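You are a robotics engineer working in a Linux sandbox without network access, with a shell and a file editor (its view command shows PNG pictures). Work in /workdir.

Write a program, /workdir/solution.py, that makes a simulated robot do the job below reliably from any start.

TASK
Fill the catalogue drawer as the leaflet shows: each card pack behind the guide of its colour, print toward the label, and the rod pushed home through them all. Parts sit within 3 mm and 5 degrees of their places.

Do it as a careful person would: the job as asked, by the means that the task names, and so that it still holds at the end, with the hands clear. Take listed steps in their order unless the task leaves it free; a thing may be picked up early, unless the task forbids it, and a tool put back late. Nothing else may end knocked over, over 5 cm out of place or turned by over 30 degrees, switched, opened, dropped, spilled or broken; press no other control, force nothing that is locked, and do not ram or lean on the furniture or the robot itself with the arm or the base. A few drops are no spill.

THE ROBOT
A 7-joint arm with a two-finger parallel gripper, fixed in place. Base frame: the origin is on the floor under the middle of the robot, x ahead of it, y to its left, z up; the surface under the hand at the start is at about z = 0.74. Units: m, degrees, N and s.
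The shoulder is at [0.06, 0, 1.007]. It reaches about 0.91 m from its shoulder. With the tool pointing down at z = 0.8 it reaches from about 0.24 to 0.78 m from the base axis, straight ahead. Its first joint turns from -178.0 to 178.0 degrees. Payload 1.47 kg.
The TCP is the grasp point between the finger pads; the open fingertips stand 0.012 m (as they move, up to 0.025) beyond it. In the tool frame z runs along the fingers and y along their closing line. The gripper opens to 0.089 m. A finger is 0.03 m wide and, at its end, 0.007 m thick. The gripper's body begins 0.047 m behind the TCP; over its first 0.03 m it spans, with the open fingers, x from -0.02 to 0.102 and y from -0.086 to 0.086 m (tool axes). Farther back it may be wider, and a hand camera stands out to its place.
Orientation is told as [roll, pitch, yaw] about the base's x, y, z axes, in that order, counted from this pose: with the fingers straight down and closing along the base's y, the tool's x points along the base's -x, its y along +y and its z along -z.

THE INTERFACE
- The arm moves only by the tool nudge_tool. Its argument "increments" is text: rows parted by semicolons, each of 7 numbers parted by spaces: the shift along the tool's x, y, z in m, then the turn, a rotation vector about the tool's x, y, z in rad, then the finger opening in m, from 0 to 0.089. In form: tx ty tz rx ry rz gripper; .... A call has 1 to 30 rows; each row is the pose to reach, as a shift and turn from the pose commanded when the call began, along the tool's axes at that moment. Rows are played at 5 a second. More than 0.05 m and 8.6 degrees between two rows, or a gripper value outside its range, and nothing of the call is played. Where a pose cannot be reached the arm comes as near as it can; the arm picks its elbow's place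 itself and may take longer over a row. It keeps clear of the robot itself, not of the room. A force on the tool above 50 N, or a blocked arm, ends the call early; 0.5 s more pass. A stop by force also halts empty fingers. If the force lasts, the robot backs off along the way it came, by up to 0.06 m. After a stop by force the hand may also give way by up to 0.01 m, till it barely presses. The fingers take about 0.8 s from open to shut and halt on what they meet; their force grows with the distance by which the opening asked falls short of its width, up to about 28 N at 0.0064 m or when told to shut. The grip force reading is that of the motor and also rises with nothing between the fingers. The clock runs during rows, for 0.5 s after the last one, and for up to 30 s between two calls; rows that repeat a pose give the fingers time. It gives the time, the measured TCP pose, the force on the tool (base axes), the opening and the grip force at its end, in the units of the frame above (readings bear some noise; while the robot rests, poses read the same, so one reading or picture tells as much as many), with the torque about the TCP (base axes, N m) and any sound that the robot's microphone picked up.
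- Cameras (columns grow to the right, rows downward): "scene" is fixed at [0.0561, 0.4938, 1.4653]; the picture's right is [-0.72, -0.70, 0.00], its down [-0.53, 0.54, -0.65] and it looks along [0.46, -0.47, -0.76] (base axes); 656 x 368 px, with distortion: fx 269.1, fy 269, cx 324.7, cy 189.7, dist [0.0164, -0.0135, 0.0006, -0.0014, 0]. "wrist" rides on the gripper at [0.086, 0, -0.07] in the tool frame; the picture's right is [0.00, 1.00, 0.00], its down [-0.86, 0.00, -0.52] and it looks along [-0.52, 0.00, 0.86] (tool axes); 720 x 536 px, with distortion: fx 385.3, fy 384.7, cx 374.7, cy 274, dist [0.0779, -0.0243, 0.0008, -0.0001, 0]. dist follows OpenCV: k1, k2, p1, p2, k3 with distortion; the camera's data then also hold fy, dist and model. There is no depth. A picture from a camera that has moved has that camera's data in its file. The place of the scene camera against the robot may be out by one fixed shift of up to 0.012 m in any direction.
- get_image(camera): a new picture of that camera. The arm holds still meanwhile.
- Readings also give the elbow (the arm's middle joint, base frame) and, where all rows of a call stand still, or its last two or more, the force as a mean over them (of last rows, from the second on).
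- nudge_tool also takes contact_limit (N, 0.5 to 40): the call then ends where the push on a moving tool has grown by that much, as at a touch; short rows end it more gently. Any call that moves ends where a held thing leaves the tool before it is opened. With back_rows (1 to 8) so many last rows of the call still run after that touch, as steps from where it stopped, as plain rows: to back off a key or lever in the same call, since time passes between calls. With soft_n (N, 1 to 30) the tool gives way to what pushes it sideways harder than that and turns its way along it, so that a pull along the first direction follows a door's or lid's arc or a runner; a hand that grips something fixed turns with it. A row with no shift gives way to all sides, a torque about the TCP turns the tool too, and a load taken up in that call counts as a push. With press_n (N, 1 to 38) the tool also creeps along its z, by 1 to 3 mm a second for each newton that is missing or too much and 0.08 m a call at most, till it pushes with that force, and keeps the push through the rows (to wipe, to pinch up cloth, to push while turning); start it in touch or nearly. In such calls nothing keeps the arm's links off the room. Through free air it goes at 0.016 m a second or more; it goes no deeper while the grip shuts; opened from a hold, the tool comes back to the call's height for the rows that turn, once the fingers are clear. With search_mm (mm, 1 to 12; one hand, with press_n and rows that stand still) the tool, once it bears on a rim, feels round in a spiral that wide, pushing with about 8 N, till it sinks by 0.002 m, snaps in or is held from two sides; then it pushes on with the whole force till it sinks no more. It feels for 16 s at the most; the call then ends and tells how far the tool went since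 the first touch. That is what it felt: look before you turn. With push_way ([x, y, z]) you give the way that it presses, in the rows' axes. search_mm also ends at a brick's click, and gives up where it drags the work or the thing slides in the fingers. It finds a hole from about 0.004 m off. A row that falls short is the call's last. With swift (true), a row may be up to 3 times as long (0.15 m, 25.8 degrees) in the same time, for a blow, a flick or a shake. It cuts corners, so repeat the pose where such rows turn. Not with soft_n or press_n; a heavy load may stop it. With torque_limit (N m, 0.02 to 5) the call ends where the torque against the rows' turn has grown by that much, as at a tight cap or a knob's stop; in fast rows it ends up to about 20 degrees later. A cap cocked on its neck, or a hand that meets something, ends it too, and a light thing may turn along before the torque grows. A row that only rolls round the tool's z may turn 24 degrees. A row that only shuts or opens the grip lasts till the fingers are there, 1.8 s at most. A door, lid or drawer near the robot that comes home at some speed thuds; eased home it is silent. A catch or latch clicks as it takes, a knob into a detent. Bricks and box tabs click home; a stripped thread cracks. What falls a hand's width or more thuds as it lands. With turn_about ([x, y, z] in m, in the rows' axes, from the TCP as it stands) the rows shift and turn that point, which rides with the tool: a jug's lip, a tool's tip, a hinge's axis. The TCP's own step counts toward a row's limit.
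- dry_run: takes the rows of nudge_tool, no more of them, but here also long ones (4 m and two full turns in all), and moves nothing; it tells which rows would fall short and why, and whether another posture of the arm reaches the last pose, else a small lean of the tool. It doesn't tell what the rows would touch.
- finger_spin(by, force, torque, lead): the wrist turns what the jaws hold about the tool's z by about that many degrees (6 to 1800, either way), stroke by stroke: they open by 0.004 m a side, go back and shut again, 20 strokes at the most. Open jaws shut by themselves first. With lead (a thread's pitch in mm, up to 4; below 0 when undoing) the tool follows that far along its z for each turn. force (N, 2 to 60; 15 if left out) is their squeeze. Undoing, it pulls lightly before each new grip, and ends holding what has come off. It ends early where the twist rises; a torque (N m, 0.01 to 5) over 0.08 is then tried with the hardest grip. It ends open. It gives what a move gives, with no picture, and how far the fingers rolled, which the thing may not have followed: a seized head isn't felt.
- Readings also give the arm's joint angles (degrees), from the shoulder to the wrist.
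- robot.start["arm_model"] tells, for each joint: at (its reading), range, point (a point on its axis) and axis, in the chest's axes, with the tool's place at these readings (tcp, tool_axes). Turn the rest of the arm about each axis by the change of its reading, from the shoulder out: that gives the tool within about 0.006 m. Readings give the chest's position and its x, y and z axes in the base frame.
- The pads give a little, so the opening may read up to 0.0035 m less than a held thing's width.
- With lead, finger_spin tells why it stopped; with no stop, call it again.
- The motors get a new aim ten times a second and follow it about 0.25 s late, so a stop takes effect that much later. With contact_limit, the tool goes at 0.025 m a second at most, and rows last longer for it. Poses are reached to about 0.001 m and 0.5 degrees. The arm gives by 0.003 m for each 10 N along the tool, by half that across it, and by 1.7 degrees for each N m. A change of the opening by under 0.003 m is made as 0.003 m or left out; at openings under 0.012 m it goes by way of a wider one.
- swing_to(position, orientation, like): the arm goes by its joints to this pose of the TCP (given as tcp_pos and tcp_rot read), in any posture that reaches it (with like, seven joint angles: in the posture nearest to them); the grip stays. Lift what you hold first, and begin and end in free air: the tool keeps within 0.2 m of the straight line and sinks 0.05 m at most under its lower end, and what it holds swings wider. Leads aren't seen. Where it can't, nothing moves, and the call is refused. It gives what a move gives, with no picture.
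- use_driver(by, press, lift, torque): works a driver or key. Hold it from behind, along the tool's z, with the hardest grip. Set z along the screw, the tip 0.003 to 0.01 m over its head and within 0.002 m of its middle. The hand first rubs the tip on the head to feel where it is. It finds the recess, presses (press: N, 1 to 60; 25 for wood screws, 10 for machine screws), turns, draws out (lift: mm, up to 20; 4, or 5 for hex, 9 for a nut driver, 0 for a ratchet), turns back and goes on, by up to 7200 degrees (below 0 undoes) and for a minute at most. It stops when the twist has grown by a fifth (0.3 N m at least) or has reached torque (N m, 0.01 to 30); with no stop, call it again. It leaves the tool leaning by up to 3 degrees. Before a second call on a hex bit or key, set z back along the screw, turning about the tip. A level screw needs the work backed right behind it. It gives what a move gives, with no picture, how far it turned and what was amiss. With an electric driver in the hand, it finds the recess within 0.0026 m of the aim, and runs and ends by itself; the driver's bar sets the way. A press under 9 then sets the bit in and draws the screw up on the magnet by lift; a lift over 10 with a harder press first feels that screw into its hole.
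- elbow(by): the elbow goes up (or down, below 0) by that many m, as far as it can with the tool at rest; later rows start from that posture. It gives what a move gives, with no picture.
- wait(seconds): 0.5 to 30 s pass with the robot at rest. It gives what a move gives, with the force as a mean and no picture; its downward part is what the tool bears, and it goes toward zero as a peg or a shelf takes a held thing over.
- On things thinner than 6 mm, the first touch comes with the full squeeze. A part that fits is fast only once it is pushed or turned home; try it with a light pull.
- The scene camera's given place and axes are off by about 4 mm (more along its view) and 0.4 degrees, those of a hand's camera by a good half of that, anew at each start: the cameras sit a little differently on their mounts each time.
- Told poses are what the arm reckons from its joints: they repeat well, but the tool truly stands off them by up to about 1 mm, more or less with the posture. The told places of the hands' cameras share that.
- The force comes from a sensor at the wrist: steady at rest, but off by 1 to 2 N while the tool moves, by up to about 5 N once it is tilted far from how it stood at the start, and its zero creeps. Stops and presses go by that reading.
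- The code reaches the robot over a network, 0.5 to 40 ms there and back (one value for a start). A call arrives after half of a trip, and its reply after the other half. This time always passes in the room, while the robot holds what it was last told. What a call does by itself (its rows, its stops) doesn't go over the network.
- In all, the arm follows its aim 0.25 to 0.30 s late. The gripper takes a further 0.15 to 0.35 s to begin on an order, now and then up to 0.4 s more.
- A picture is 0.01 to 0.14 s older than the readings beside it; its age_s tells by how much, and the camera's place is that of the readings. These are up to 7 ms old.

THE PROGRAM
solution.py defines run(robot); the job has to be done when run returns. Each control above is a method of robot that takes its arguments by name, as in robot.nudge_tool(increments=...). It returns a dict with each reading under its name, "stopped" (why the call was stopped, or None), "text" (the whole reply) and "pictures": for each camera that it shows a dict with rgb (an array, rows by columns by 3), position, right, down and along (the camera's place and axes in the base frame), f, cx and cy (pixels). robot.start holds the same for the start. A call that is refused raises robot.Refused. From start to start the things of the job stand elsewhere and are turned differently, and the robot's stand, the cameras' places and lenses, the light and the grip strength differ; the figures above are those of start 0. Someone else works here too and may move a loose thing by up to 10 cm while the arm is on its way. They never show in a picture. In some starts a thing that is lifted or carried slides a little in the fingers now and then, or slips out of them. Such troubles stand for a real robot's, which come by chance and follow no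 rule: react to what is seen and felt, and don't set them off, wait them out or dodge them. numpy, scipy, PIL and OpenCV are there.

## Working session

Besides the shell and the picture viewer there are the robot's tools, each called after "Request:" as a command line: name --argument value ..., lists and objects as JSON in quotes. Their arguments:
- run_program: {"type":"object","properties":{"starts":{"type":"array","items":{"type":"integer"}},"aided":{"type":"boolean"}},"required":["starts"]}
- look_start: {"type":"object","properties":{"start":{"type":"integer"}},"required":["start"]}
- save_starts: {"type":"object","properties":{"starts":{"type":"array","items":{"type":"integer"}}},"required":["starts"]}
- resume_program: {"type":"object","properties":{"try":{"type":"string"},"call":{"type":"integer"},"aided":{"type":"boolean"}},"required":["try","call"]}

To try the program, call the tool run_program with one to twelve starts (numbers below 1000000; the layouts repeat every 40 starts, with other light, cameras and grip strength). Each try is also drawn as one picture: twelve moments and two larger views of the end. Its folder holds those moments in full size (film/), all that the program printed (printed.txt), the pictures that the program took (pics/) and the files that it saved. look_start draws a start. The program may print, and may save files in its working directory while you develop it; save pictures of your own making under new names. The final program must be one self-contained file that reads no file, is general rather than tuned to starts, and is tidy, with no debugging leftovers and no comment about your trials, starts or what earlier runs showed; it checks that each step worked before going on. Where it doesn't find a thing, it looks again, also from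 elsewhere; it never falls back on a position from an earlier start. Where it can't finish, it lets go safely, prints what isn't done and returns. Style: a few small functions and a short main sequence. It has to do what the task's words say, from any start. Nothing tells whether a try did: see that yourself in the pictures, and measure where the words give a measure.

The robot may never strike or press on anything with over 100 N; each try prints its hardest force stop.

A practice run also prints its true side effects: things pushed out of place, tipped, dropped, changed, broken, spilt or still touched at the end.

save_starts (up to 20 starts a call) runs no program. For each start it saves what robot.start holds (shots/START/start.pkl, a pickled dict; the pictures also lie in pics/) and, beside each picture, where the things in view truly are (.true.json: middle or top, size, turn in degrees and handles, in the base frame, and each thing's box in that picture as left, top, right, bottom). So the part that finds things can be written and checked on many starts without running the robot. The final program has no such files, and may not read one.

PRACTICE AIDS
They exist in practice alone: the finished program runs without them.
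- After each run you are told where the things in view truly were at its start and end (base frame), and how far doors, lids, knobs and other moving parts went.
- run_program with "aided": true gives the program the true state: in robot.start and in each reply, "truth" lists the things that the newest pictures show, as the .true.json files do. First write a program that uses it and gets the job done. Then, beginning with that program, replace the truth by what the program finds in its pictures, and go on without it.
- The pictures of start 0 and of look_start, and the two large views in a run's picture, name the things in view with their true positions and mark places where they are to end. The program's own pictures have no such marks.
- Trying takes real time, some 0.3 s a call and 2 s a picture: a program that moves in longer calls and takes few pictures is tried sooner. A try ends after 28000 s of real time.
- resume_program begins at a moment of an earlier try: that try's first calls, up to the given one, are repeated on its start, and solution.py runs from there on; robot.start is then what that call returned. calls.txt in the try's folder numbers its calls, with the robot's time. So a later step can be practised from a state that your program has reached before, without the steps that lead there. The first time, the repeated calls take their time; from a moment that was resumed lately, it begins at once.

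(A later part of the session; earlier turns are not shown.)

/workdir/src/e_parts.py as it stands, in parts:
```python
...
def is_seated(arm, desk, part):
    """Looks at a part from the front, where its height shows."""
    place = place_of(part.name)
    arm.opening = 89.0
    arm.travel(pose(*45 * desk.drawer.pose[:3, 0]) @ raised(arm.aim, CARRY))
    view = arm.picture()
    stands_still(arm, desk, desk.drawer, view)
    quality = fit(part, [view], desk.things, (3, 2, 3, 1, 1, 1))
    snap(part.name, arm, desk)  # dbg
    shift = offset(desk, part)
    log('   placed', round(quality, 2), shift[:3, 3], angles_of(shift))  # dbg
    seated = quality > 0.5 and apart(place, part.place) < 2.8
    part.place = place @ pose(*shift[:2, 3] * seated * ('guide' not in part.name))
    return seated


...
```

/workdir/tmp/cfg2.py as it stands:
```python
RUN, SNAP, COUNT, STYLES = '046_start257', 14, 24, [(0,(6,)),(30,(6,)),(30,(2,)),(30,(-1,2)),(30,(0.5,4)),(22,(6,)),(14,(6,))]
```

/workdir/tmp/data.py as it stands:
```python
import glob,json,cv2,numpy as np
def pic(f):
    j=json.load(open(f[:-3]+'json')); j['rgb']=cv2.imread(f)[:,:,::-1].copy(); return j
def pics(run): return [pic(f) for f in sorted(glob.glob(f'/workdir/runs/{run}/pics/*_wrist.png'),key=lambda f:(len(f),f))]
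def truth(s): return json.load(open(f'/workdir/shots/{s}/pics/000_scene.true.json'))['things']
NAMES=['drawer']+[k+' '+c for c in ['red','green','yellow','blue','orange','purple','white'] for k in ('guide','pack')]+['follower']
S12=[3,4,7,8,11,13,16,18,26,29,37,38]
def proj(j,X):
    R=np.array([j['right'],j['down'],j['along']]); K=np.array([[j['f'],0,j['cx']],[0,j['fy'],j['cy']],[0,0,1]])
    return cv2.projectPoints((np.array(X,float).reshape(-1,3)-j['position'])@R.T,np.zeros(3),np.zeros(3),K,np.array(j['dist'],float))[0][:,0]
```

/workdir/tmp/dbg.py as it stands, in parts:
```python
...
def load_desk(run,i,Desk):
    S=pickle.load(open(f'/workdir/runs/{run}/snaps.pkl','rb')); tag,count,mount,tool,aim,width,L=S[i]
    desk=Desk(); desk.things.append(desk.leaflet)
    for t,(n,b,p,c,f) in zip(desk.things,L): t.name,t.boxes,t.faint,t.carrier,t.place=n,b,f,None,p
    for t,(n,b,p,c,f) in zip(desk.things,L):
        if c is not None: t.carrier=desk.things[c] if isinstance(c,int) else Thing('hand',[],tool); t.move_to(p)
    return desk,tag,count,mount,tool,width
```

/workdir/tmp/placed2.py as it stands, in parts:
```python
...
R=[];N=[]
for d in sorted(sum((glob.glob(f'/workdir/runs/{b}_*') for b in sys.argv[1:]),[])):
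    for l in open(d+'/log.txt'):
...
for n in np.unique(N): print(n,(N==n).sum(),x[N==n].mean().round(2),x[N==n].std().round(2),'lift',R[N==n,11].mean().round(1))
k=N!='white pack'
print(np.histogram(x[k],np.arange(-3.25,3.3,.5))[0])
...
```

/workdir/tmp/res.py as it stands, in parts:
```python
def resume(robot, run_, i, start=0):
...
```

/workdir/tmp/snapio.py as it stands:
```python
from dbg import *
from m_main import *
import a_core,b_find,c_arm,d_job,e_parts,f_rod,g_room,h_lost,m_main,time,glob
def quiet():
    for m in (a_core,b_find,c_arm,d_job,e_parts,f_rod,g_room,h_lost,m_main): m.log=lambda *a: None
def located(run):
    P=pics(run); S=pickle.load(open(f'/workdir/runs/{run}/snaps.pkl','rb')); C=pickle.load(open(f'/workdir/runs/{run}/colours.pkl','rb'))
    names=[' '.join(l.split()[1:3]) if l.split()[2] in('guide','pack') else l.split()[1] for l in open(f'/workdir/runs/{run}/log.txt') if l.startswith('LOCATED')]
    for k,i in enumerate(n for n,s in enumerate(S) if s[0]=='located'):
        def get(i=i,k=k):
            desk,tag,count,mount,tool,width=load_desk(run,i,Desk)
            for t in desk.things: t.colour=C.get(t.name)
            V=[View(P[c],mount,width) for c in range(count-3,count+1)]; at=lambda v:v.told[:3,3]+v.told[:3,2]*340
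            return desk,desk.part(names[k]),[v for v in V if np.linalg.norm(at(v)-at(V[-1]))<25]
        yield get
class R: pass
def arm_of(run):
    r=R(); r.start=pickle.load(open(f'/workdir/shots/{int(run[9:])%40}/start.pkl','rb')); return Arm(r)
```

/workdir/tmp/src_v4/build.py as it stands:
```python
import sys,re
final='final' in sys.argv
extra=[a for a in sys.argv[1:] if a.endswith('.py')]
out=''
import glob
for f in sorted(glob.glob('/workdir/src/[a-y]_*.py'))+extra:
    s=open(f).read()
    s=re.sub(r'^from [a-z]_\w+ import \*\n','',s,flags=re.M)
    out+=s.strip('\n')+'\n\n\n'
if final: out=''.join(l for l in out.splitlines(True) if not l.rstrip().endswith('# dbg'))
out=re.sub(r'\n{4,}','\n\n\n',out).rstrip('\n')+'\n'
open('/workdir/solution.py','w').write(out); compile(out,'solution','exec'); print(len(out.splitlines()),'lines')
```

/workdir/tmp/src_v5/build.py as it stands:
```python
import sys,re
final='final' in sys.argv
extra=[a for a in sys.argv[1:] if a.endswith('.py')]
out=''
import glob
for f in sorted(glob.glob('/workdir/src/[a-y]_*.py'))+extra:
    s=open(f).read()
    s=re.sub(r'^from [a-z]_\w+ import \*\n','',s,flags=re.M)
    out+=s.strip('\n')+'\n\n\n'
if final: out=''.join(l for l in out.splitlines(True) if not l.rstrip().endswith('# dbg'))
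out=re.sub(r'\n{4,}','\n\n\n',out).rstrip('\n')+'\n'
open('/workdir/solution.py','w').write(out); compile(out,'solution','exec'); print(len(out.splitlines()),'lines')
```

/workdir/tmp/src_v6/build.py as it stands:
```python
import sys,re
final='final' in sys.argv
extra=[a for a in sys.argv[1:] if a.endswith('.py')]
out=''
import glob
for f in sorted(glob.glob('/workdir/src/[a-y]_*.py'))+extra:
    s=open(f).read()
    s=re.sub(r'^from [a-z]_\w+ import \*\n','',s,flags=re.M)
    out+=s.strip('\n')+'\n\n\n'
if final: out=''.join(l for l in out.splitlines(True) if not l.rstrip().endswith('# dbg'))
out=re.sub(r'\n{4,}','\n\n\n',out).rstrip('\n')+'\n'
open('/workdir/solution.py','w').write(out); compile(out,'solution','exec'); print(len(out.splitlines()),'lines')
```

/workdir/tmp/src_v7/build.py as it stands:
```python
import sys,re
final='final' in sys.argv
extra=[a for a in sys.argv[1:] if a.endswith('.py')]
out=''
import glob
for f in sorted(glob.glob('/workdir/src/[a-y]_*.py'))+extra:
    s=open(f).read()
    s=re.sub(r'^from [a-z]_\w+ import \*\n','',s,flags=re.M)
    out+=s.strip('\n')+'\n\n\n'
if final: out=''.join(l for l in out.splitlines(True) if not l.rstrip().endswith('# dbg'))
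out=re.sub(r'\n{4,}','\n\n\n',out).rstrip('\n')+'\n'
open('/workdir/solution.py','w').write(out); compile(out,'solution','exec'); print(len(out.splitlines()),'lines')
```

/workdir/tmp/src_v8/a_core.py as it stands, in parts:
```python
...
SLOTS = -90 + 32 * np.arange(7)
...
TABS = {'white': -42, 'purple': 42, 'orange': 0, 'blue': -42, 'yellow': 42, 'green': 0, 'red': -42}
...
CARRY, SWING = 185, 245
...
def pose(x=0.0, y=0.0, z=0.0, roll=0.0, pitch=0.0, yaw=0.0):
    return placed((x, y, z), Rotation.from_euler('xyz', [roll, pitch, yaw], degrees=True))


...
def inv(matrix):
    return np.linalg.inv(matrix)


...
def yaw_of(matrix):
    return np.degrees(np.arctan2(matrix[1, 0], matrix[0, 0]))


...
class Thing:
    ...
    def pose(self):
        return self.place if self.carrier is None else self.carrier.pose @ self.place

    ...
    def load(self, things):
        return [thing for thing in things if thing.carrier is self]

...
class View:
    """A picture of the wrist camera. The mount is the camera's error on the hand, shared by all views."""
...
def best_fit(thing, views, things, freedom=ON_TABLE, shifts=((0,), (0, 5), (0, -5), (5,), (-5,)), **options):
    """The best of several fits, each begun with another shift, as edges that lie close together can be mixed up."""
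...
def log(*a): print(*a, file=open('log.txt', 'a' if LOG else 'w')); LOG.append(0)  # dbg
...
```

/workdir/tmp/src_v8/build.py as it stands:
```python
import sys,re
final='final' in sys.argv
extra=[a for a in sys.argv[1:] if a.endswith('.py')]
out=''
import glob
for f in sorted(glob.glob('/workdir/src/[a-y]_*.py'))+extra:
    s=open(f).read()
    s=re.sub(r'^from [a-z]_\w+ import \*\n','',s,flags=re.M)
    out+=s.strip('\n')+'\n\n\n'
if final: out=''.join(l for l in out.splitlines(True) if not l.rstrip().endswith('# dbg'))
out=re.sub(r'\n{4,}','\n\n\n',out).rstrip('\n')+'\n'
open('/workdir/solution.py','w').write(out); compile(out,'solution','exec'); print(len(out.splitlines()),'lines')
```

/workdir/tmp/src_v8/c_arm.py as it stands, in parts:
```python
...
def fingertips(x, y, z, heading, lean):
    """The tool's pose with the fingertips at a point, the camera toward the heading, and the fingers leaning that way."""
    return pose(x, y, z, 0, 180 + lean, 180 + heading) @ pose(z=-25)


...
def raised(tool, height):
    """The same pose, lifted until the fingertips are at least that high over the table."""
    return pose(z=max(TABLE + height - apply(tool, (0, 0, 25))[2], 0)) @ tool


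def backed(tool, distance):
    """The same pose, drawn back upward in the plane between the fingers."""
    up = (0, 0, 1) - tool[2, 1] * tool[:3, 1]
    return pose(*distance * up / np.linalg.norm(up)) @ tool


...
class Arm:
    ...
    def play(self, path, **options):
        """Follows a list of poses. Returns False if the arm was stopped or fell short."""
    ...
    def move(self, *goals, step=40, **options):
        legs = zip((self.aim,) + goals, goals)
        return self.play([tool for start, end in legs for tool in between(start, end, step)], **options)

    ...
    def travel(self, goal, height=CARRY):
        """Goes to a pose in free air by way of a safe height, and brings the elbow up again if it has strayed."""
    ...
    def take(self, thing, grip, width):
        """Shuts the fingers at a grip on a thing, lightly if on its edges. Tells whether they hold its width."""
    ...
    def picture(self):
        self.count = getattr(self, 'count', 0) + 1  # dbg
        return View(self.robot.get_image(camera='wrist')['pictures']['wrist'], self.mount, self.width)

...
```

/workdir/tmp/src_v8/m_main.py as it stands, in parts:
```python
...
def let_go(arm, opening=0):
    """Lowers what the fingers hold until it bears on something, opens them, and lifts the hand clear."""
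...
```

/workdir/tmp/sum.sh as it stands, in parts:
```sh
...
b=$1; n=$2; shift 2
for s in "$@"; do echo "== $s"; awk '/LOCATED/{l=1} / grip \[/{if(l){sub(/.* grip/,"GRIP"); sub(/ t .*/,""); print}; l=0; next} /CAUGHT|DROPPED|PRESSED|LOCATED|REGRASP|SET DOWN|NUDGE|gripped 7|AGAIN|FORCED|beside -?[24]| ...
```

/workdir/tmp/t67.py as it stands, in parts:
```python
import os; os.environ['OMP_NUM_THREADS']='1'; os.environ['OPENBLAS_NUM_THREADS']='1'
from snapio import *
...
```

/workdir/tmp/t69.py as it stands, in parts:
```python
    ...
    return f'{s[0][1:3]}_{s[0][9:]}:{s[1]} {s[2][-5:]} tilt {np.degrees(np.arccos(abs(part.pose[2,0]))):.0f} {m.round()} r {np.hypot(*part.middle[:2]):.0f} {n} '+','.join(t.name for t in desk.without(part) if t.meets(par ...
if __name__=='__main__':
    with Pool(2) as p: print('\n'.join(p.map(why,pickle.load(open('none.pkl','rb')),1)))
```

Request:
resume_program --try "046_start257" --call 157

```text
start 257: the program ran to its end; ended at 2539 s after 1560 calls; force stops 99, the hardest at 198 N; side effects: cc drawer is still touched; picture: runs/050_start257/film.png
truly, at the start (base frame, m): catalogue drawer middle [0.626, -0.089, 0.787], turned -89.0 degrees; guide card middle [0.433, -0.376, 0.793], turned -93.0 degrees; card pack middle [0.689, 0.266, 0.783], turned -102.0 degrees; guide card middle [0.428, -0.484, 0.793], turned -93.0 degrees; card pack middle [0.458, 0.329, 0.783], turned -94.0 degrees; guide card middle [0.438, -0.268, 0.793], turned -93.0 degrees; card pack middle [0.446, 0.162, 0.783], turned -94.0 degrees; guide card middle [0.431, -0.412, 0.793], turned -93.0 degrees; card pack middle [0.677, 0.211, 0.783], turned -102.0 degrees; guide card middle [0.436, -0.304, 0.793], turned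 -93.0 degrees; card pack middle [0.45, 0.217, 0.783], turned -94.0 degrees; guide card middle [0.43, -0.448, 0.793], turned -93.0 degrees; card pack middle [0.7, 0.321, 0.783], turned -102.0 degrees; guide card middle [0.434, -0.34, 0.793], turned -93.0 degrees; card pack middle [0.454, 0.273, 0.783], turned -94.0 degrees; follower block middle [0.665, 0.156, 0.785], turned -102.0 degrees
truly, at the end (base frame, m): catalogue drawer middle [0.569, -0.091, 0.787], turned -117.0 degrees; guide card middle [0.433, -0.373, 0.793], turned -92.0 degrees; guide card middle [0.428, -0.481, 0.793], turned -92.0 degrees; card pack middle [0.458, 0.329, 0.783], turned -94.0 degrees; guide card middle [0.438, -0.265, 0.793], turned -92.0 degrees; card pack middle [0.446, 0.162, 0.783], turned -94.0 degrees; guide card middle [0.431, -0.409, 0.793], turned -92.0 degrees; guide card middle [0.436, -0.3, 0.793], turned -92.0 degrees; card pack middle [0.45, 0.217, 0.783], turned -94.0 degrees; guide card middle [0.596, -0.04, 0.801], turned -117.0 degrees; card pack middle [0.538, -0.153, 0.766], turned 153.0 degrees; guide card middle [0.611, -0.012, 0.801], turned -117.0 degrees; card pack middle [0.618, 0.001, 0.791], turned -117.0 degrees; follower block middle [0.628, 0.02, 0.793], turned -117.0 degrees; card rod middle [0.435, -0.058, 0.77], turned -102.0 degrees; rod rest middle [0.434, -0.064, 0.757], turned -102.0 degrees
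resumed purple pack [0.2 0.1 0.1]
(0, (6,)) mean 0.07 0.13 -0.01 -0.01 29.39 sd 0.66 0.58 0.81 0.56 0.62 [-1.1 -1.  -1.  -1.  -0.4 -0.2 -0.2 -0.2 -0.1 -0.1  0.   0.   0.   0.1  0.2  0.4  0.5  0.5  0.5  0.6  0.6  0.9  1.2  1.5]
(30, (6,)) mean -0.03 0.12 0.18 -0.01 29.42 sd 0.79 0.65 0.73 0.62 1.06 [-2.1 -1.5 -1.1 -0.9 -0.6 -0.5 -0.3 -0.3 -0.1  0.   0.1  0.1  0.1  0.2  0.3  0.3  0.4  0.4  0.4  0.6  0.7  0.7  0.8  1.8]
(30, (2,)) mean -0.06 0.02 -0.36 -0.16 25.77 sd 0.54 0.6 0.81 0.57 0.3 [-1.1 -1.1 -0.9 -0.7 -0.7 -0.7 -0.4 -0.2 -0.1 -0.1 -0.1  0.   0.1  0.1  0.2  0.3  0.3  0.3  0.3  0.4  0.5  0.6  0.6  0.8]
(30, (-1, 2)) mean 0.13 0.13 0.0 -0.12 25.57 sd 0.64 0.42 0.71 0.6 0.56 [-1.  -0.9 -0.8 -0.7 -0.6 -0.4 -0.3 -0.2 -0.   0.2  0.2  0.3  0.4  0.4  0.4  0.4  0.4  0.5  0.5  0.5  0.6  1.1  1.2  1.3]
(30, (0.5, 4)) mean 0.08 0.19 0.02 -0.14 27.68 sd 0.59 0.5 1.21 0.64 0.55 [-0.9 -0.6 -0.6 -0.6 -0.5 -0.5 -0.3 -0.3 -0.2 -0.1  0.   0.1  0.1  0.2  0.2  0.2  0.3  0.3  0.4  0.5  0.6  0.8  1.   1.8]
(22, (6,)) mean -0.09 0.05 -0.17 -0.06 29.25 sd 0.65 0.5 0.89 0.58 0.58 [-1.8 -1.2 -0.9 -0.7 -0.5 -0.5 -0.4 -0.4 -0.3 -0.2 -0.1 -0.   0.1  0.1  0.2  0.2  0.2  0.2  0.3  0.3  0.5  0.6  1.   1.2]
(14, (6,)) mean 0.05 0.12 0.21 0.14 29.16 sd 0.72 0.52 0.83 0.45 1.19 [-1.  -1.  -0.9 -0.9 -0.6 -0.5 -0.4 -0.3 -0.3 -0.3 -0.2 -0.2 -0.1 -0.   0.2  0.5  0.5  0.6  0.6  0.7  0.7  0.9  1.4  1.6]
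```

View /workdir/runs/050_start257/film.png

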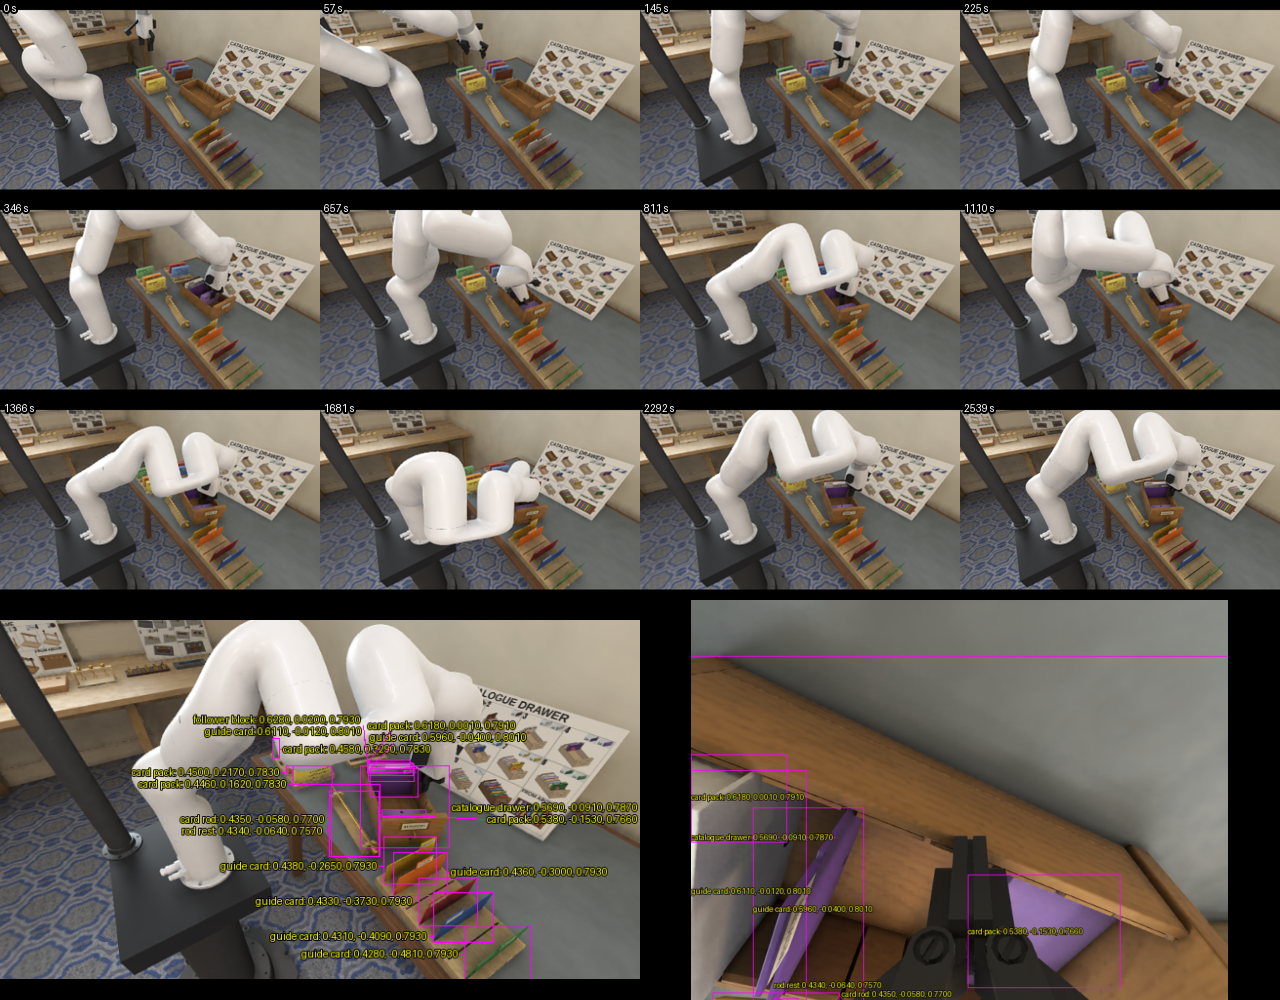

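```bash
cd /workdir/tmp; head -8 ../runs/050_start257/log.txt | cut -c1-150; cat > x23.py <<'E'
def run(robot):
    arm, desk = resume(robot, RUN, SNAP, int(RUN[9:]) % 40)
    part = desk.part('purple pack'); part.carrier = arm; arm.held = arm.width
    res = {s: [] for s in STYLES}; rng = np.random.default_rng(1)
    def cycle(k, h, steps):
        home = desk.drawer.pose @ pose(25, 0, 14); r = rng.normal(0, 0.3)
        at = lambda z, x=0, y=0: pose(z=z) @ home @ pose(x, y, roll=r) @ inv(part.place)
        arm.travel(at(58, 0.5), 130)
        if not any(arm.move(at(55, 0.5, y), at(44, 0.5, y), at(h + 1, 0, y), step=4, contact_limit=5) or (inv(home) @ part.pose)[2, 3] < h + 3 for y in (0, 2, -2)): return 'caught'
        before = inv(home) @ part.pose
        for s in steps: arm.opening = 24 + s; arm.held = 0; arm.play([arm.aim] * 3)
        w = arm.width
        part.carrier, part.place = None, home
        arm.move(raised(arm.aim, 125), step=15); arm.opening = 89
        arm.move(pose(*45 * desk.drawer.pose[:3, 0]) @ raised(arm.aim, CARRY))
        view = arm.picture(); best_fit(desk.drawer, [view], desk.things)
        home = part.place = desk.drawer.pose @ pose(25, 0, 14)
        q = best_fit(part, [view], desk.things, (8, 8, 0, 0, 0, 4))
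        after = inv(home) @ part.pose
        if q < 0.7: return f'lost {q} {h} {steps}'
        res[h, steps].append((after[0, 3], after[1, 3], yaw_of(after), w))
        nh = STYLES[(k + 1) % len(STYLES)][0]
        grip = fingertips(0, 0, 75 - (nh - 3 if nh else 27), 90, 0); arm.opening = 34
        arm.move(backed(part.pose @ grip, 40))
        if not (arm.move(part.pose @ grip, step=5, contact_limit=5) and arm.take(part, grip, 24)): return 'fumbled'
    for n, (k, s) in itertools.product(range(COUNT), enumerate(STYLES)):
        if why := cycle(k, *s):
            print(n, why); break
    for s, v in res.items():
        if v: v = np.array(v); print(s, 'mean', *v.mean(0).round(2), 'sd', *v.std(0).round(2), *np.sort(v[:, 0]).round(1))
    let_go(arm)
E
echo "RUN, SNAP, COUNT, STYLES = '046_start257', 14, 20, [(0,(6,)),(30,(2,)),(30,(-1,2)),(30,(0.5,4)),(22,(6,)),(14,(6,)),(30,(6,))]" > cfg2.py; cd ../src; python build.py ../tmp/res.py ../tmp/cfg2.py ../tmp/x23.py
```

```text
   gripped 24.0 27.9 [-0.9, -0.1, 0.1]
   gripped 24.0 27.5 [-0.1, -0.1, -0.3]
   gripped 24.0 27.9 [-1.1, 0.4, 0.7]
   gripped 24.0 27.9 [-0.5, 0.4, -0.4]
   gripped 24.0 27.8 [-0.8, 0.7, 0.2]
   gripped 24.0 28.1 [-1.0, 0.4, 0.2]
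   gripped 24.0 27.7 [0.0, 0.5, -0.3]
   gripped 24.0 27.8 [0.2, 0.2, -0.2]
1736 lines
```

Request:
resume_program --try "046_start257" --call 157

```text
start 257: the program crashed; ended at 438 s after 125 calls; force stops 0; side effects: none; picture: runs/051_start257/film.png
truly, at the start (base frame, m): catalogue drawer middle [0.626, -0.089, 0.787], turned -89.0 degrees; guide card middle [0.433, -0.376, 0.793], turned -93.0 degrees; card pack middle [0.689, 0.266, 0.783], turned -102.0 degrees; guide card middle [0.428, -0.484, 0.793], turned -93.0 degrees; card pack middle [0.458, 0.329, 0.783], turned -94.0 degrees; guide card middle [0.438, -0.268, 0.793], turned -93.0 degrees; card pack middle [0.446, 0.162, 0.783], turned -94.0 degrees; guide card middle [0.431, -0.412, 0.793], turned -93.0 degrees; card pack middle [0.677, 0.211, 0.783], turned -102.0 degrees; guide card middle [0.436, -0.304, 0.793], turned -93.0 degrees; card pack middle [0.45, 0.217, 0.783], turned -94.0 degrees; guide card middle [0.43, -0.448, 0.793], turned -93.0 degrees; card pack middle [0.7, 0.321, 0.783], turned -102.0 degrees; guide card middle [0.434, -0.34, 0.793], turned -93.0 degrees; card pack middle [0.454, 0.273, 0.783], turned -94.0 degrees; follower block middle [0.665, 0.156, 0.785], turned -102.0 degrees
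truly, at the end (base frame, m): catalogue drawer middle [0.627, -0.089, 0.787], turned -90.0 degrees; guide card middle [0.433, -0.373, 0.793], turned -92.0 degrees; card pack middle [0.689, 0.266, 0.783], turned -102.0 degrees; guide card middle [0.428, -0.481, 0.793], turned -92.0 degrees; card pack middle [0.458, 0.329, 0.783], turned -94.0 degrees; guide card middle [0.438, -0.265, 0.793], turned -92.0 degrees; card pack middle [0.446, 0.162, 0.783], turned -94.0 degrees; guide card middle [0.431, -0.409, 0.793], turned -92.0 degrees; card pack middle [0.677, 0.211, 0.783], turned -102.0 degrees; guide card middle [0.436, -0.3, 0.793], turned -92.0 degrees; card pack middle [0.45, 0.217, 0.783], turned -94.0 degrees; guide card middle [0.627, -0.031, 0.801], turned -90.0 degrees; card pack middle [0.627, -0.113, 0.792], turned -91.0 degrees; guide card middle [0.628, 0.002, 0.801], turned -90.0 degrees; card pack middle [0.627, 0.017, 0.791], turned -91.0 degrees; follower block middle [0.628, 0.037, 0.793], turned -90.0 degrees
resumed purple pack [0.2 0.1 0.1]
Traceback (most recent call last):
  File "solution.py", line 1732, in run
    if why := cycle(k, *s):
              ~~~~~^^^^^^^
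  File "solution.py", line 1713, in cycle
    arm.travel(at(58, 0.5), 130)
    ~~~~~~~~~~^^^^^^^^^^^^^^^^^^
  File "solution.py", line 571, in travel
    arrived = self.move(self.lifted(self.aim, height), above) or \
              ~~~~~~~~~^^^^^^^^^^^^^^^^^^^^^^^^^^^^^^^^^^^^^^
  File "solution.py", line 561, in move
    return self.play([tool for start, end in legs for tool in between(start, end, step)], **options)
           ~~~~~~~~~^^^^^^^^^^^^^^^^^^^^^^^^^^^^^^^^^^^^^^^^^^^^^^^^^^^^^^^^^^^^^^^^^^^^^^^^^^^^^^^^
  File "solution.py", line 552, in play
    raise Dropped('a part slipped out of the fingers')
<run_path>.Dropped: a part slipped out of the fingers
```

```bash
cd /workdir/tmp; python - <<'E'
s=open('x23.py').read()
i=s.index('        arm.travel(at(58'); j=s.index('        before =')
s=s[:i]+'''        valid = True
        try:
            arm.move(at(max(h, 8) + 10, 0.5), at(h + 1), step=4, contact_limit=6)
            valid = abs((inv(home) @ part.pose)[2, 3] - h) < 3
        except Dropped:
            valid, steps = False, (10,); print('slip', end=' ')
'''+s[j:]
s=s.replace("arm.move(pose(*45 * desk","arm.travel(pose(*45 * desk").replace("        res[h, steps].append","        if valid: res[h, steps].append")
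open('x23.py','w').write(s)
E
cd ../src; python build.py ../tmp/res.py ../tmp/cfg2.py ../tmp/x23.py
```

```text
1740 lines
```

Request:
resume_program --try "046_start257" --call 157

```text
start 257: the program ran to its end; ended at 264 s after 8 calls; force stops 0; side effects: none; picture: runs/052_start257/film.png
truly, at the start (base frame, m): catalogue drawer middle [0.626, -0.089, 0.787], turned -89.0 degrees; guide card middle [0.433, -0.376, 0.793], turned -93.0 degrees; card pack middle [0.689, 0.266, 0.783], turned -102.0 degrees; guide card middle [0.428, -0.484, 0.793], turned -93.0 degrees; card pack middle [0.458, 0.329, 0.783], turned -94.0 degrees; guide card middle [0.438, -0.268, 0.793], turned -93.0 degrees; card pack middle [0.446, 0.162, 0.783], turned -94.0 degrees; guide card middle [0.431, -0.412, 0.793], turned -93.0 degrees; card pack middle [0.677, 0.211, 0.783], turned -102.0 degrees; guide card middle [0.436, -0.304, 0.793], turned -93.0 degrees; card pack middle [0.45, 0.217, 0.783], turned -94.0 degrees; guide card middle [0.43, -0.448, 0.793], turned -93.0 degrees; card pack middle [0.7, 0.321, 0.783], turned -102.0 degrees; guide card middle [0.434, -0.34, 0.793], turned -93.0 degrees; card pack middle [0.454, 0.273, 0.783], turned -94.0 degrees; follower block middle [0.665, 0.156, 0.785], turned -102.0 degrees
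truly, at the end (base frame, m): catalogue drawer middle [0.627, -0.089, 0.787], turned -90.0 degrees; guide card middle [0.433, -0.373, 0.793], turned -92.0 degrees; card pack middle [0.689, 0.266, 0.783], turned -102.0 degrees; guide card middle [0.428, -0.481, 0.793], turned -92.0 degrees; card pack middle [0.458, 0.329, 0.783], turned -94.0 degrees; guide card middle [0.438, -0.265, 0.793], turned -92.0 degrees; card pack middle [0.446, 0.162, 0.783], turned -94.0 degrees; guide card middle [0.431, -0.409, 0.793], turned -92.0 degrees; card pack middle [0.677, 0.211, 0.783], turned -102.0 degrees; guide card middle [0.436, -0.3, 0.793], turned -92.0 degrees; card pack middle [0.45, 0.217, 0.783], turned -94.0 degrees; guide card middle [0.627, -0.031, 0.801], turned -90.0 degrees; card pack middle [0.627, -0.062, 0.791], turned -90.0 degrees; guide card middle [0.628, 0.002, 0.801], turned -90.0 degrees; card pack middle [0.627, 0.017, 0.791], turned -91.0 degrees; follower block middle [0.628, 0.037, 0.793], turned -90.0 degrees
resumed purple pack [0.2 0.1 0.1]
0 lost 0.26340996168582376 0 (6,)
```

```bash
cd /workdir/tmp; sed -i 's|^    def cycle|    arm.travel(desk.drawer.pose @ pose(25, 0, 72) @ inv(part.place))\n    def cycle|' x23.py; cd ../src; python build.py ../tmp/res.py ../tmp/cfg2.py ../tmp/x23.py
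```

```text
1741 lines
```

Request:
resume_program --try "046_start257" --call 157

```text
start 257: the program ran to its end; ended at 662 s after 260 calls; force stops 0; side effects: none; picture: runs/053_start257/film.png
truly, at the start (base frame, m): catalogue drawer middle [0.626, -0.089, 0.787], turned -89.0 degrees; guide card middle [0.433, -0.376, 0.793], turned -93.0 degrees; card pack middle [0.689, 0.266, 0.783], turned -102.0 degrees; guide card middle [0.428, -0.484, 0.793], turned -93.0 degrees; card pack middle [0.458, 0.329, 0.783], turned -94.0 degrees; guide card middle [0.438, -0.268, 0.793], turned -93.0 degrees; card pack middle [0.446, 0.162, 0.783], turned -94.0 degrees; guide card middle [0.431, -0.412, 0.793], turned -93.0 degrees; card pack middle [0.677, 0.211, 0.783], turned -102.0 degrees; guide card middle [0.436, -0.304, 0.793], turned -93.0 degrees; card pack middle [0.45, 0.217, 0.783], turned -94.0 degrees; guide card middle [0.43, -0.448, 0.793], turned -93.0 degrees; card pack middle [0.7, 0.321, 0.783], turned -102.0 degrees; guide card middle [0.434, -0.34, 0.793], turned -93.0 degrees; card pack middle [0.454, 0.273, 0.783], turned -94.0 degrees; follower block middle [0.665, 0.156, 0.785], turned -102.0 degrees
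truly, at the end (base frame, m): catalogue drawer middle [0.627, -0.089, 0.787], turned -90.0 degrees; guide card middle [0.433, -0.373, 0.793], turned -92.0 degrees; card pack middle [0.689, 0.266, 0.783], turned -102.0 degrees; guide card middle [0.428, -0.481, 0.793], turned -92.0 degrees; card pack middle [0.458, 0.329, 0.783], turned -94.0 degrees; guide card middle [0.438, -0.265, 0.793], turned -92.0 degrees; card pack middle [0.446, 0.162, 0.783], turned -94.0 degrees; guide card middle [0.431, -0.409, 0.793], turned -92.0 degrees; card pack middle [0.677, 0.211, 0.783], turned -102.0 degrees; guide card middle [0.436, -0.3, 0.793], turned -92.0 degrees; card pack middle [0.45, 0.217, 0.783], turned -94.0 degrees; guide card middle [0.627, -0.031, 0.801], turned -90.0 degrees; card pack middle [0.628, -0.157, 0.766], turned 119.0 degrees; guide card middle [0.628, 0.002, 0.801], turned -90.0 degrees; card pack middle [0.627, 0.017, 0.791], turned -91.0 degrees; follower block middle [0.628, 0.037, 0.793], turned -90.0 degrees
resumed purple pack [0.2 0.1 0.1]
slip 3 lost 0.37565665576370305 30 (6,)
(0, (6,)) mean -0.0 -0.03 0.07 29.6 sd 0.12 0.62 0.2 0.0 -0.1 -0.1 0.0 0.2
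(30, (2,)) mean 0.27 0.31 -0.3 25.9 sd 0.17 0.13 0.51 0.17 0.1 0.1 0.3 0.5
(30, (-1, 2)) mean 0.11 -0.04 -0.38 25.87 sd 0.13 0.25 0.35 0.19 0.0 0.0 0.3
(30, (0.5, 4)) mean 0.15 0.11 -1.01 27.92 sd 0.29 0.21 0.33 0.34 -0.3 0.2 0.2 0.5
(22, (6,)) mean 0.17 -0.0 -0.05 29.6 sd 0.18 0.39 0.48 0.0 -0.1 0.2 0.3 0.4
(14, (6,)) mean 0.38 -0.13 -0.16 29.6 sd 0.06 0.14 0.62 0.0 0.3 0.4 0.4 0.5
(30, (6,)) mean -0.15 0.09 -0.2 29.6 sd 0.22 0.05 0.61 0.0 -0.4 -0.2 0.2
```

```bash
cd /workdir/tmp; echo "RUN, SNAP, COUNT, STYLES = '046_start257', 14, 30, [(30,(2,)),(22,(2,)),(22,(6,)),(14,(6,))]" > cfg2.py; cd ../src; python build.py ../tmp/res.py ../tmp/cfg2.py ../tmp/x23.py; tail -4 ../runs/053_start257/log.txt | cut -c1-150
```

```text
1741 lines
   gripped 24.0 28.1 [-0.7, -0.1, 0.1]
   gripped 24.0 28.4 [-1.1, 0.4, 0.4]
   gripped 24.0 27.7 [0.7, 0.4, 0.0]
   gripped 24.0 28.2 [-0.6, -0.1, -0.2]
```

Request:
resume_program --try "046_start257" --call 157

```text
start 257: the program ran to its end; ended at 279 s after 19 calls; force stops 0; side effects: none; picture: runs/054_start257/film.png
truly, at the start (base frame, m): catalogue drawer middle [0.626, -0.089, 0.787], turned -89.0 degrees; guide card middle [0.433, -0.376, 0.793], turned -93.0 degrees; card pack middle [0.689, 0.266, 0.783], turned -102.0 degrees; guide card middle [0.428, -0.484, 0.793], turned -93.0 degrees; card pack middle [0.458, 0.329, 0.783], turned -94.0 degrees; guide card middle [0.438, -0.268, 0.793], turned -93.0 degrees; card pack middle [0.446, 0.162, 0.783], turned -94.0 degrees; guide card middle [0.431, -0.412, 0.793], turned -93.0 degrees; card pack middle [0.677, 0.211, 0.783], turned -102.0 degrees; guide card middle [0.436, -0.304, 0.793], turned -93.0 degrees; card pack middle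 [0.45, 0.217, 0.783], turned -94.0 degrees; guide card middle [0.43, -0.448, 0.793], turned -93.0 degrees; card pack middle [0.7, 0.321, 0.783], turned -102.0 degrees; guide card middle [0.434, -0.34, 0.793], turned -93.0 degrees; card pack middle [0.454, 0.273, 0.783], turned -94.0 degrees; follower block middle [0.665, 0.156, 0.785], turned -102.0 degrees
truly, at the end (base frame, m): catalogue drawer middle [0.627, -0.089, 0.787], turned -90.0 degrees; guide card middle [0.433, -0.373, 0.793], turned -92.0 degrees; card pack middle [0.689, 0.266, 0.783], turned -102.0 degrees; guide card middle [0.428, -0.481, 0.793], turned -92.0 degrees; card pack middle [0.458, 0.329, 0.783], turned -94.0 degrees; guide card middle [0.438, -0.265, 0.793], turned -92.0 degrees; card pack middle [0.446, 0.162, 0.783], turned -94.0 degrees; guide card middle [0.431, -0.409, 0.793], turned -92.0 degrees; card pack middle [0.677, 0.211, 0.783], turned -102.0 degrees; guide card middle [0.436, -0.3, 0.793], turned -92.0 degrees; card pack middle [0.45, 0.217, 0.783], turned -94.0 degrees; guide card middle [0.627, -0.031, 0.801], turned -90.0 degrees; card pack middle [0.627, -0.157, 0.766], turned -114.0 degrees; guide card middle [0.628, 0.002, 0.801], turned -90.0 degrees; card pack middle [0.627, 0.017, 0.791], turned -91.0 degrees; follower block middle [0.628, 0.037, 0.793], turned -90.0 degrees
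resumed purple pack [0.2 0.1 0.1]
0 lost 0.3327386262265834 22 (2,)
(30, (2,)) mean -0.26 0.64 -0.56 26.0 sd 0.0 0.0 0.0 0.0 -0.3
```

```bash
cd /workdir/tmp; cat dbg.py | head -40; cat > t71.py <<'E'
import os; os.environ['OMP_NUM_THREADS']='1'; os.environ['OPENBLAS_NUM_THREADS']='1'
from snapio import *
quiet(); cv2.setNumThreads(1)
from multiprocessing import Pool
def one(run):
    P=pics(run); S=pickle.load(open(f'/workdir/runs/{run}/snaps.pkl','rb')); out=[]
    for i,s in enumerate(S):
        if s[0].endswith(' pack') and s[5]>80:
            desk,tag,count,mount,tool,width=load_desk(run,i,Desk); part=desk.part(tag)
            if part.carrier is not desk.drawer: continue
            try: v=View(P[count],mount,width)
            except Exception: continue
            x0=part.place[0,3]; nom=pose(SLOTS[list(TABS).index(tag.split()[0])]-16,0,14); part.place=nom
            q=best_fit(part,[v],desk.things,(6,3,0,0,0,2),shifts=((0,),(2,),(-2,)))
            if q>0.75: out.append((tag,x0-nom[0,3],part.place[0,3]-nom[0,3],part.place[1,3],yaw_of(part.place),run))
    return out
if __name__=='__main__':
    runs=[d.split('/')[-1] for b in sys.argv[1:] for d in sorted(glob.glob(f'/workdir/runs/{b}_*'))]
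    with Pool(2) as p: R=sum(p.map(one,runs,1),[])
    A=np.array([r[1:5] for r in R if r[0]!='white pack']); W=np.array([r[1:5] for r in R if r[0]=='white pack'])
    print(len(A),A.mean(0),A.std(0),np.polyfit(A[:,0],A[:,1],1)); print(np.sort(A[:,1])[:14],np.sort(A[:,1])[-12:]); print(np.sort(np.hypot(A[:,1],A[:,2]))[-12:]); print(W.mean(0),W.std(0),np.sort(W[:,1])[-4:])
    for run in runs[-12:]: print(run[-3:],np.array([r[2] for r in R if r[5]==run][::-1]))
E
python t71.py 037 039 040 042 044 045 046
```

```text
import sys; sys.path.insert(0,'/workdir/src'); sys.path.insert(0,'/workdir/tmp')
from a_core import *
from data import *
import data
np.set_printoptions(precision=2,suppress=True,linewidth=170)
def draw(v,things,only=None,s=2,mask=True):
    im=cv2.resize(v.lens['rgb'][:,:,::-1],None,fx=s,fy=s,interpolation=cv2.INTER_CUBIC).copy()
    for t in (only or things):
        p,d=outline(t.boxes); P=apply(t.pose,p); ok=v.sees(P,things)
        for x,y in v.project(P[ok]): cv2.circle(im,(int(((x+.5)*s-.5)*16),int(((y+.5)*s-.5)*16)),12,(0,255,0),-1,cv2.LINE_AA,4)
    if mask:
        c,_=cv2.findContours(v.free,cv2.RETR_LIST,cv2.CHAIN_APPROX_SIMPLE); cv2.drawContours(im,[(k*s).astype(np.int32) for k in c],-1,(255,0,255),1)
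    return im
def tpose(t,z=TABLE): return pose(t['centre'][0]*1e3,t['centre'][1]*1e3,z,yaw=t['yaw'])
import pickle
def load_desk(run,i,Desk):
    S=pickle.load(open(f'/workdir/runs/{run}/snaps.pkl','rb')); tag,count,mount,tool,aim,width,L=S[i]
    desk=Desk(); desk.things.append(desk.leaflet)
    for t,(n,b,p,c,f) in zip(desk.things,L): t.name,t.boxes,t.faint,t.carrier,t.place=n,b,f,None,p
    for t,(n,b,p,c,f) in zip(desk.things,L):
        if c is not None: t.carrier=desk.things[c] if isinstance(c,int) else Thing('hand',[],tool); t.move_to(p)
    return desk,tag,count,mount,tool,width
288 [-0.02 -0.05 -0.14 -0.1 ] [0.78 0.98 0.7  0.37] [ 1.12 -0.02]
[-3.32 -3.1  -2.64 -2.55 -2.52 -2.49 -2.27 -2.26 -2.21 -2.   -1.98 -1.97 -1.83 -1.76] [1.5  1.79 1.96 2.03 2.04 2.05 2.15 2.32 2.32 2.39 2.44 3.32]
[2.38 2.4  2.42 2.44 2.47 2.5  2.64 2.65 2.81 3.22 3.32 3.46]
[ 0.84  0.83 -0.12 -0.01] [0.48 0.58 0.37 0.58] [1.46 1.57 2.57 2.92]
252 [-0.14 -0.05  0.31 -0.55 -0.54 -1.67  1.12]
253 [-1.63 -0.71  0.22 -0.47 -0.05  1.5   0.35]
254 [ 0.66  0.73  1.08 -0.01 -0.63  0.64  0.84]
255 [ 0.48  2.39  1.21  0.3  -3.1   0.37]
256 [-0.03  0.67  0.22  0.78 -0.32 -2.55  0.65]
257 [-0.08 -0.04  0.26 -2.27  0.4  -2.64  0.74]
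258 [3.32 0.95]
259 [ 0.21  1.11  0.43 -0.98  1.31 -0.15  1.46]
260 [-0.78 -1.98 -0.1  -2.26 -0.99  1.25  0.96]
261 [ 0.1  -0.23 -0.3  -0.39  0.07  0.15  1.11]
262 [-1.31 -1.51 -0.54 -0.88 -0.73  2.04  1.  ]
263 [-0.18  0.42  1.   -0.18  1.96 -0.18  0.8 ]
```

```bash
cd /workdir; for s in 252 253 254 255 256 257 258 259 260 261 262 263; do awk '/^purple pack grip/{f=1} f&&/grip \[|hand|down|placed|beside/{printf "%s",$0} f&&/placed/{print ""; exit}' runs/046_start$s/log.txt | sed 's/  */ /g; s/\[ /[/g; s/ \]/]/g; s/purple pack grip//; s/ t [0-9.]*//' | cut -c1-230; done
```

```text
 [0. 0. 48.] [180. 0. 90.] hand 0.94 [0. -0.3 0.1] [0. 0. -0.] beside 0 down [-0.1 -0.7 28.3] [0. -0.1 -0.1] [-0.1, 0.0, -1.7] placed 0.92 [-1.4 -0.1 -0.] [-0.1 -0.2 -0.3]
 [0. 0. 48.] [180. 0. 90.] hand 0.8 [0.1 -0.1 -0.4] [0.3 0. -0.] beside 2 down [0. 1. 29.1] [-0.4 0.1 -0.2] [-2.3, -0.3, -0.3] placed 0.95 [1.2 0.2 -0.5] [-0.2 0.1 -0.3]
 [0. 0. 48.] [180. -10. 90.] hand 0.93 [-0.2 -0.1 -1.] [0.2 0. 0.] beside 0 down [0.6 -0.1 32.7] [-0.1 0.2 0.1] [0.3, -0.1, -1.7] placed 0.93 [0.5 -0.5 -0.1] [-0. 0.1 -0.1]
 [0. 3. 56.] [180. -30. 90.] hand 1.0 [0.3 0.2 0.3] [0.3 0. 0.] beside 0 down [1.1 -0.1 33.7] [-0. 0. -0.] [0.7, -0.1, -2.2] placed 0.71 [0.3 -0.6 0.2] [0.2 0. 0.3]
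 [0. 3. 48.] [180. -20. 90.] hand 1.0 [0.9 -0.1 -0.5] [0.5 0. 0.1] beside 0 down [-1.1 -1.1 34.4] [-0.3 0.2 -0.2] [0.9, 0.1, -1.0] placed 0.8 [-1.7 -0.9 0.1] [0.2 -0.2 -0.5]
 [0. 0. 48.] [180. -10. 90.] hand 1.0 [0.2 0.4 -0.2] [0.2 0. 0.1] beside 0 down [0.2 -0.9 31.8] [-0. 0. -0.1] [0.0, 0.2, -1.6] placed 0.7 [-2.2 -0.7 1.] [-0.5 -0.2 0.3]
 [0. 0. 48.] [180. -10. 90.]purple pack grip [-4.8 5.4 37.5] [-90. 0. 45.] t 470.1purple pack grip [0. 3. 48.] [180. 15. -90.] t 543.8 hand 0.91 [-0.1 -0.5 0.1] [0.4 0. 0.] beside 0 down [0.3 0. 33.3] [0.2 0.2 0.1] [0.2, 1.0, -0.6
 [0. 0. 48.] [180. -10. 90.] hand 0.89 [-0.2 5.7 0.2] [-0. 0. 0.] down [0.8 -4.5 49.] [0.2 0.4 -0.1] [-0.4, 0.4, -0.6]purple pack grip [0. 0. 48.] [180. 0. 90.] t 349.4 hand 0.96 [-0. 0.2 -0.2] [0.2 0. -0.] beside 0 down [0.2 -0.3
 [0. 0. 48.] [180. 0. 90.] hand 0.74 [0.4 0. 0.5] [-0. 0. -0.1] beside 0 down [0.4 0.3 28.9] [-0. 0.1 0.4] [-0.4, -0.3, -1.1] placed 0.99 [1.1 0.2 -0.] [-0.1 0.1 -0.2]
 [0. 0. 48.] [180. -10. 90.] hand 1.0 [-0.1 0. 0.4] [0.2 0. 0.1] beside 0 down [0.6 -0.4 32.5] [-0.2 -0.2 -0.] [0.6, -0.6, -1.5] placed 0.93 [0.1 -0.1 0.] [-0. 0.1 -0.4]
 [0. 0. 48.] [180. 0. 90.] hand 0.79 [-1.1 -0.6 0.3] [0.2 -0. -0.1] beside 0 down [-0.5 0.5 29.5] [-0.1 0.1 -0.1] [0.0, 0.1, -1.8] placed 0.95 [1.8 -0.2 0.] [-0.2 0.2 -0.5]
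 [0. 0. 48.] [180. 0. 90.] hand 0.94 [-0.4 0.2 0.] [0.5 -0. 0.2] beside 0 down [1.4 -0.3 28.9] [-0. -0.2 -0.2] [-0.1, -0.3, -1.0] placed 1.0 [-0.1 -0.4 0.3] [0. 0. -0.6]
```

```bash
cd /workdir/tmp; python - <<'E'
import glob,re,numpy as np
num=lambda l:[float(x) for x in re.findall(r'-?\d+\.?\d*',l)]
C=[];D={}
for d in sorted(glob.glob('/workdir/runs/03[3-9]_*')+glob.glob('/workdir/runs/04[0-6]*')):
    try: L=open(d+'/log.txt').readlines()
    except: continue
    for i,l in enumerate(L):
        if l.startswith('CAUGHT') and 'guide' not in l and num(l):
            s=next((m for m in L[i:] if m.startswith('SET DOWN')),None); h=next(m for m in L[i::-1] if m.startswith('   hand'))
            if s and len(num(h))>6: C.append((round(num(l)[0]),round(num(s)[2]),num(h)[0],*np.round(num(h)[2:5]).astype(int).tolist()))
        if ' grip [' in l and abs(num(l)[0])<0.1:
            seg=[]
            for m in L[i+1:]:
                if ' grip [' in m or m.startswith('rod '): break
                seg.append(m)
            t=''.join(seg)
            if 'FORCED' in t: continue
            k=('guide' if 'guide' in l else 'block',round((78 if 'foll' in l else 75)-num(l)[2])); D.setdefault(k,np.zeros(3,int)); D[k]+=(1,'CAUGHT' in t,'DROPPED' in t)
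print(str(sorted(C)).replace(' ','')); print({k:v.tolist() for k,v in sorted(D.items())})
E
```

```text
[(41,5,0.87,-1,4,-1),(47,4,0.9,-11,2,-2),(47,15,0.86,0,3,-2),(48,10,0.93,-6,4,-5),(49,0,0.97,-14,-5,-6),(49,4,0.89,6,0,0),(49,26,0.81,-17,-1,-14),(50,3,0.88,5,1,-1),(56,4,1.0,-3,0,4),(67,0,0.6,0,0,0),(67,1,0.63,0,0,0),(67,1,0.69,0,0,0),(68,1,0.64,0,0,0),(68,1,0.64,0,1,0),(68,1,0.8,0,0,0),(68,2,0.64,0,0,0),(68,3,0.63,1,1,2),(69,5,0.62,1,2,3),(70,1,0.68,0,0,0),(77,6,0.99,0,0,0),(78,0,0.99,0,0,0),(78,0,1.0,0,0,0),(78,10,0.97,0,0,0),(114,1,0.6,1,2,3),(115,0,0.65,1,2,3),(123,0,0.56,0,-1,0),(123,18,0.44,-3,-1,-1),(123,21,0.3,17,0,9),(124,20,0.54,7,-1,1)]
{('block', 11): [2, 1, 0], ('block', 19): [57, 14, 1], ('block', 24): [1, 0, 0], ('block', 27): [524, 56, 7], ('block', 30): [1, 1, 0], ('block', 34): [2, 2, 0], ('block', 36): [39, 0, 1], ('block', 58): [1, 0, 0], ('guide', -11): [2, 0, 0], ('guide', -6): [12, 0, 0], ('guide', 2): [3, 1, 0], ('guide', 11): [9, 1, 0], ('guide', 12): [1, 1, 0], ('guide', 18): [3, 3, 0], ('guide', 19): [12, 3, 0], ('guide', 20): [1, 1, 0], ('guide', 22): [1, 1, 0], ('guide', 24): [2, 0, 0], ('guide', 25): [4, 3, 0], ('guide', 26): [2, 2, 0], ('guide', 27): [239, 36, 11], ('guide', 28): [1, 1, 0], ('guide', 30): [7, 6, 0], ('guide', 31): [3, 3, 0], ('guide', 33): [1, 1, 0], ('guide', 34): [6, 2, 0], ('guide', 35): [1, 0, 0], ('guide', 36): [302, 28, 7], ('guide', 63): [1, 0, 0]}
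```

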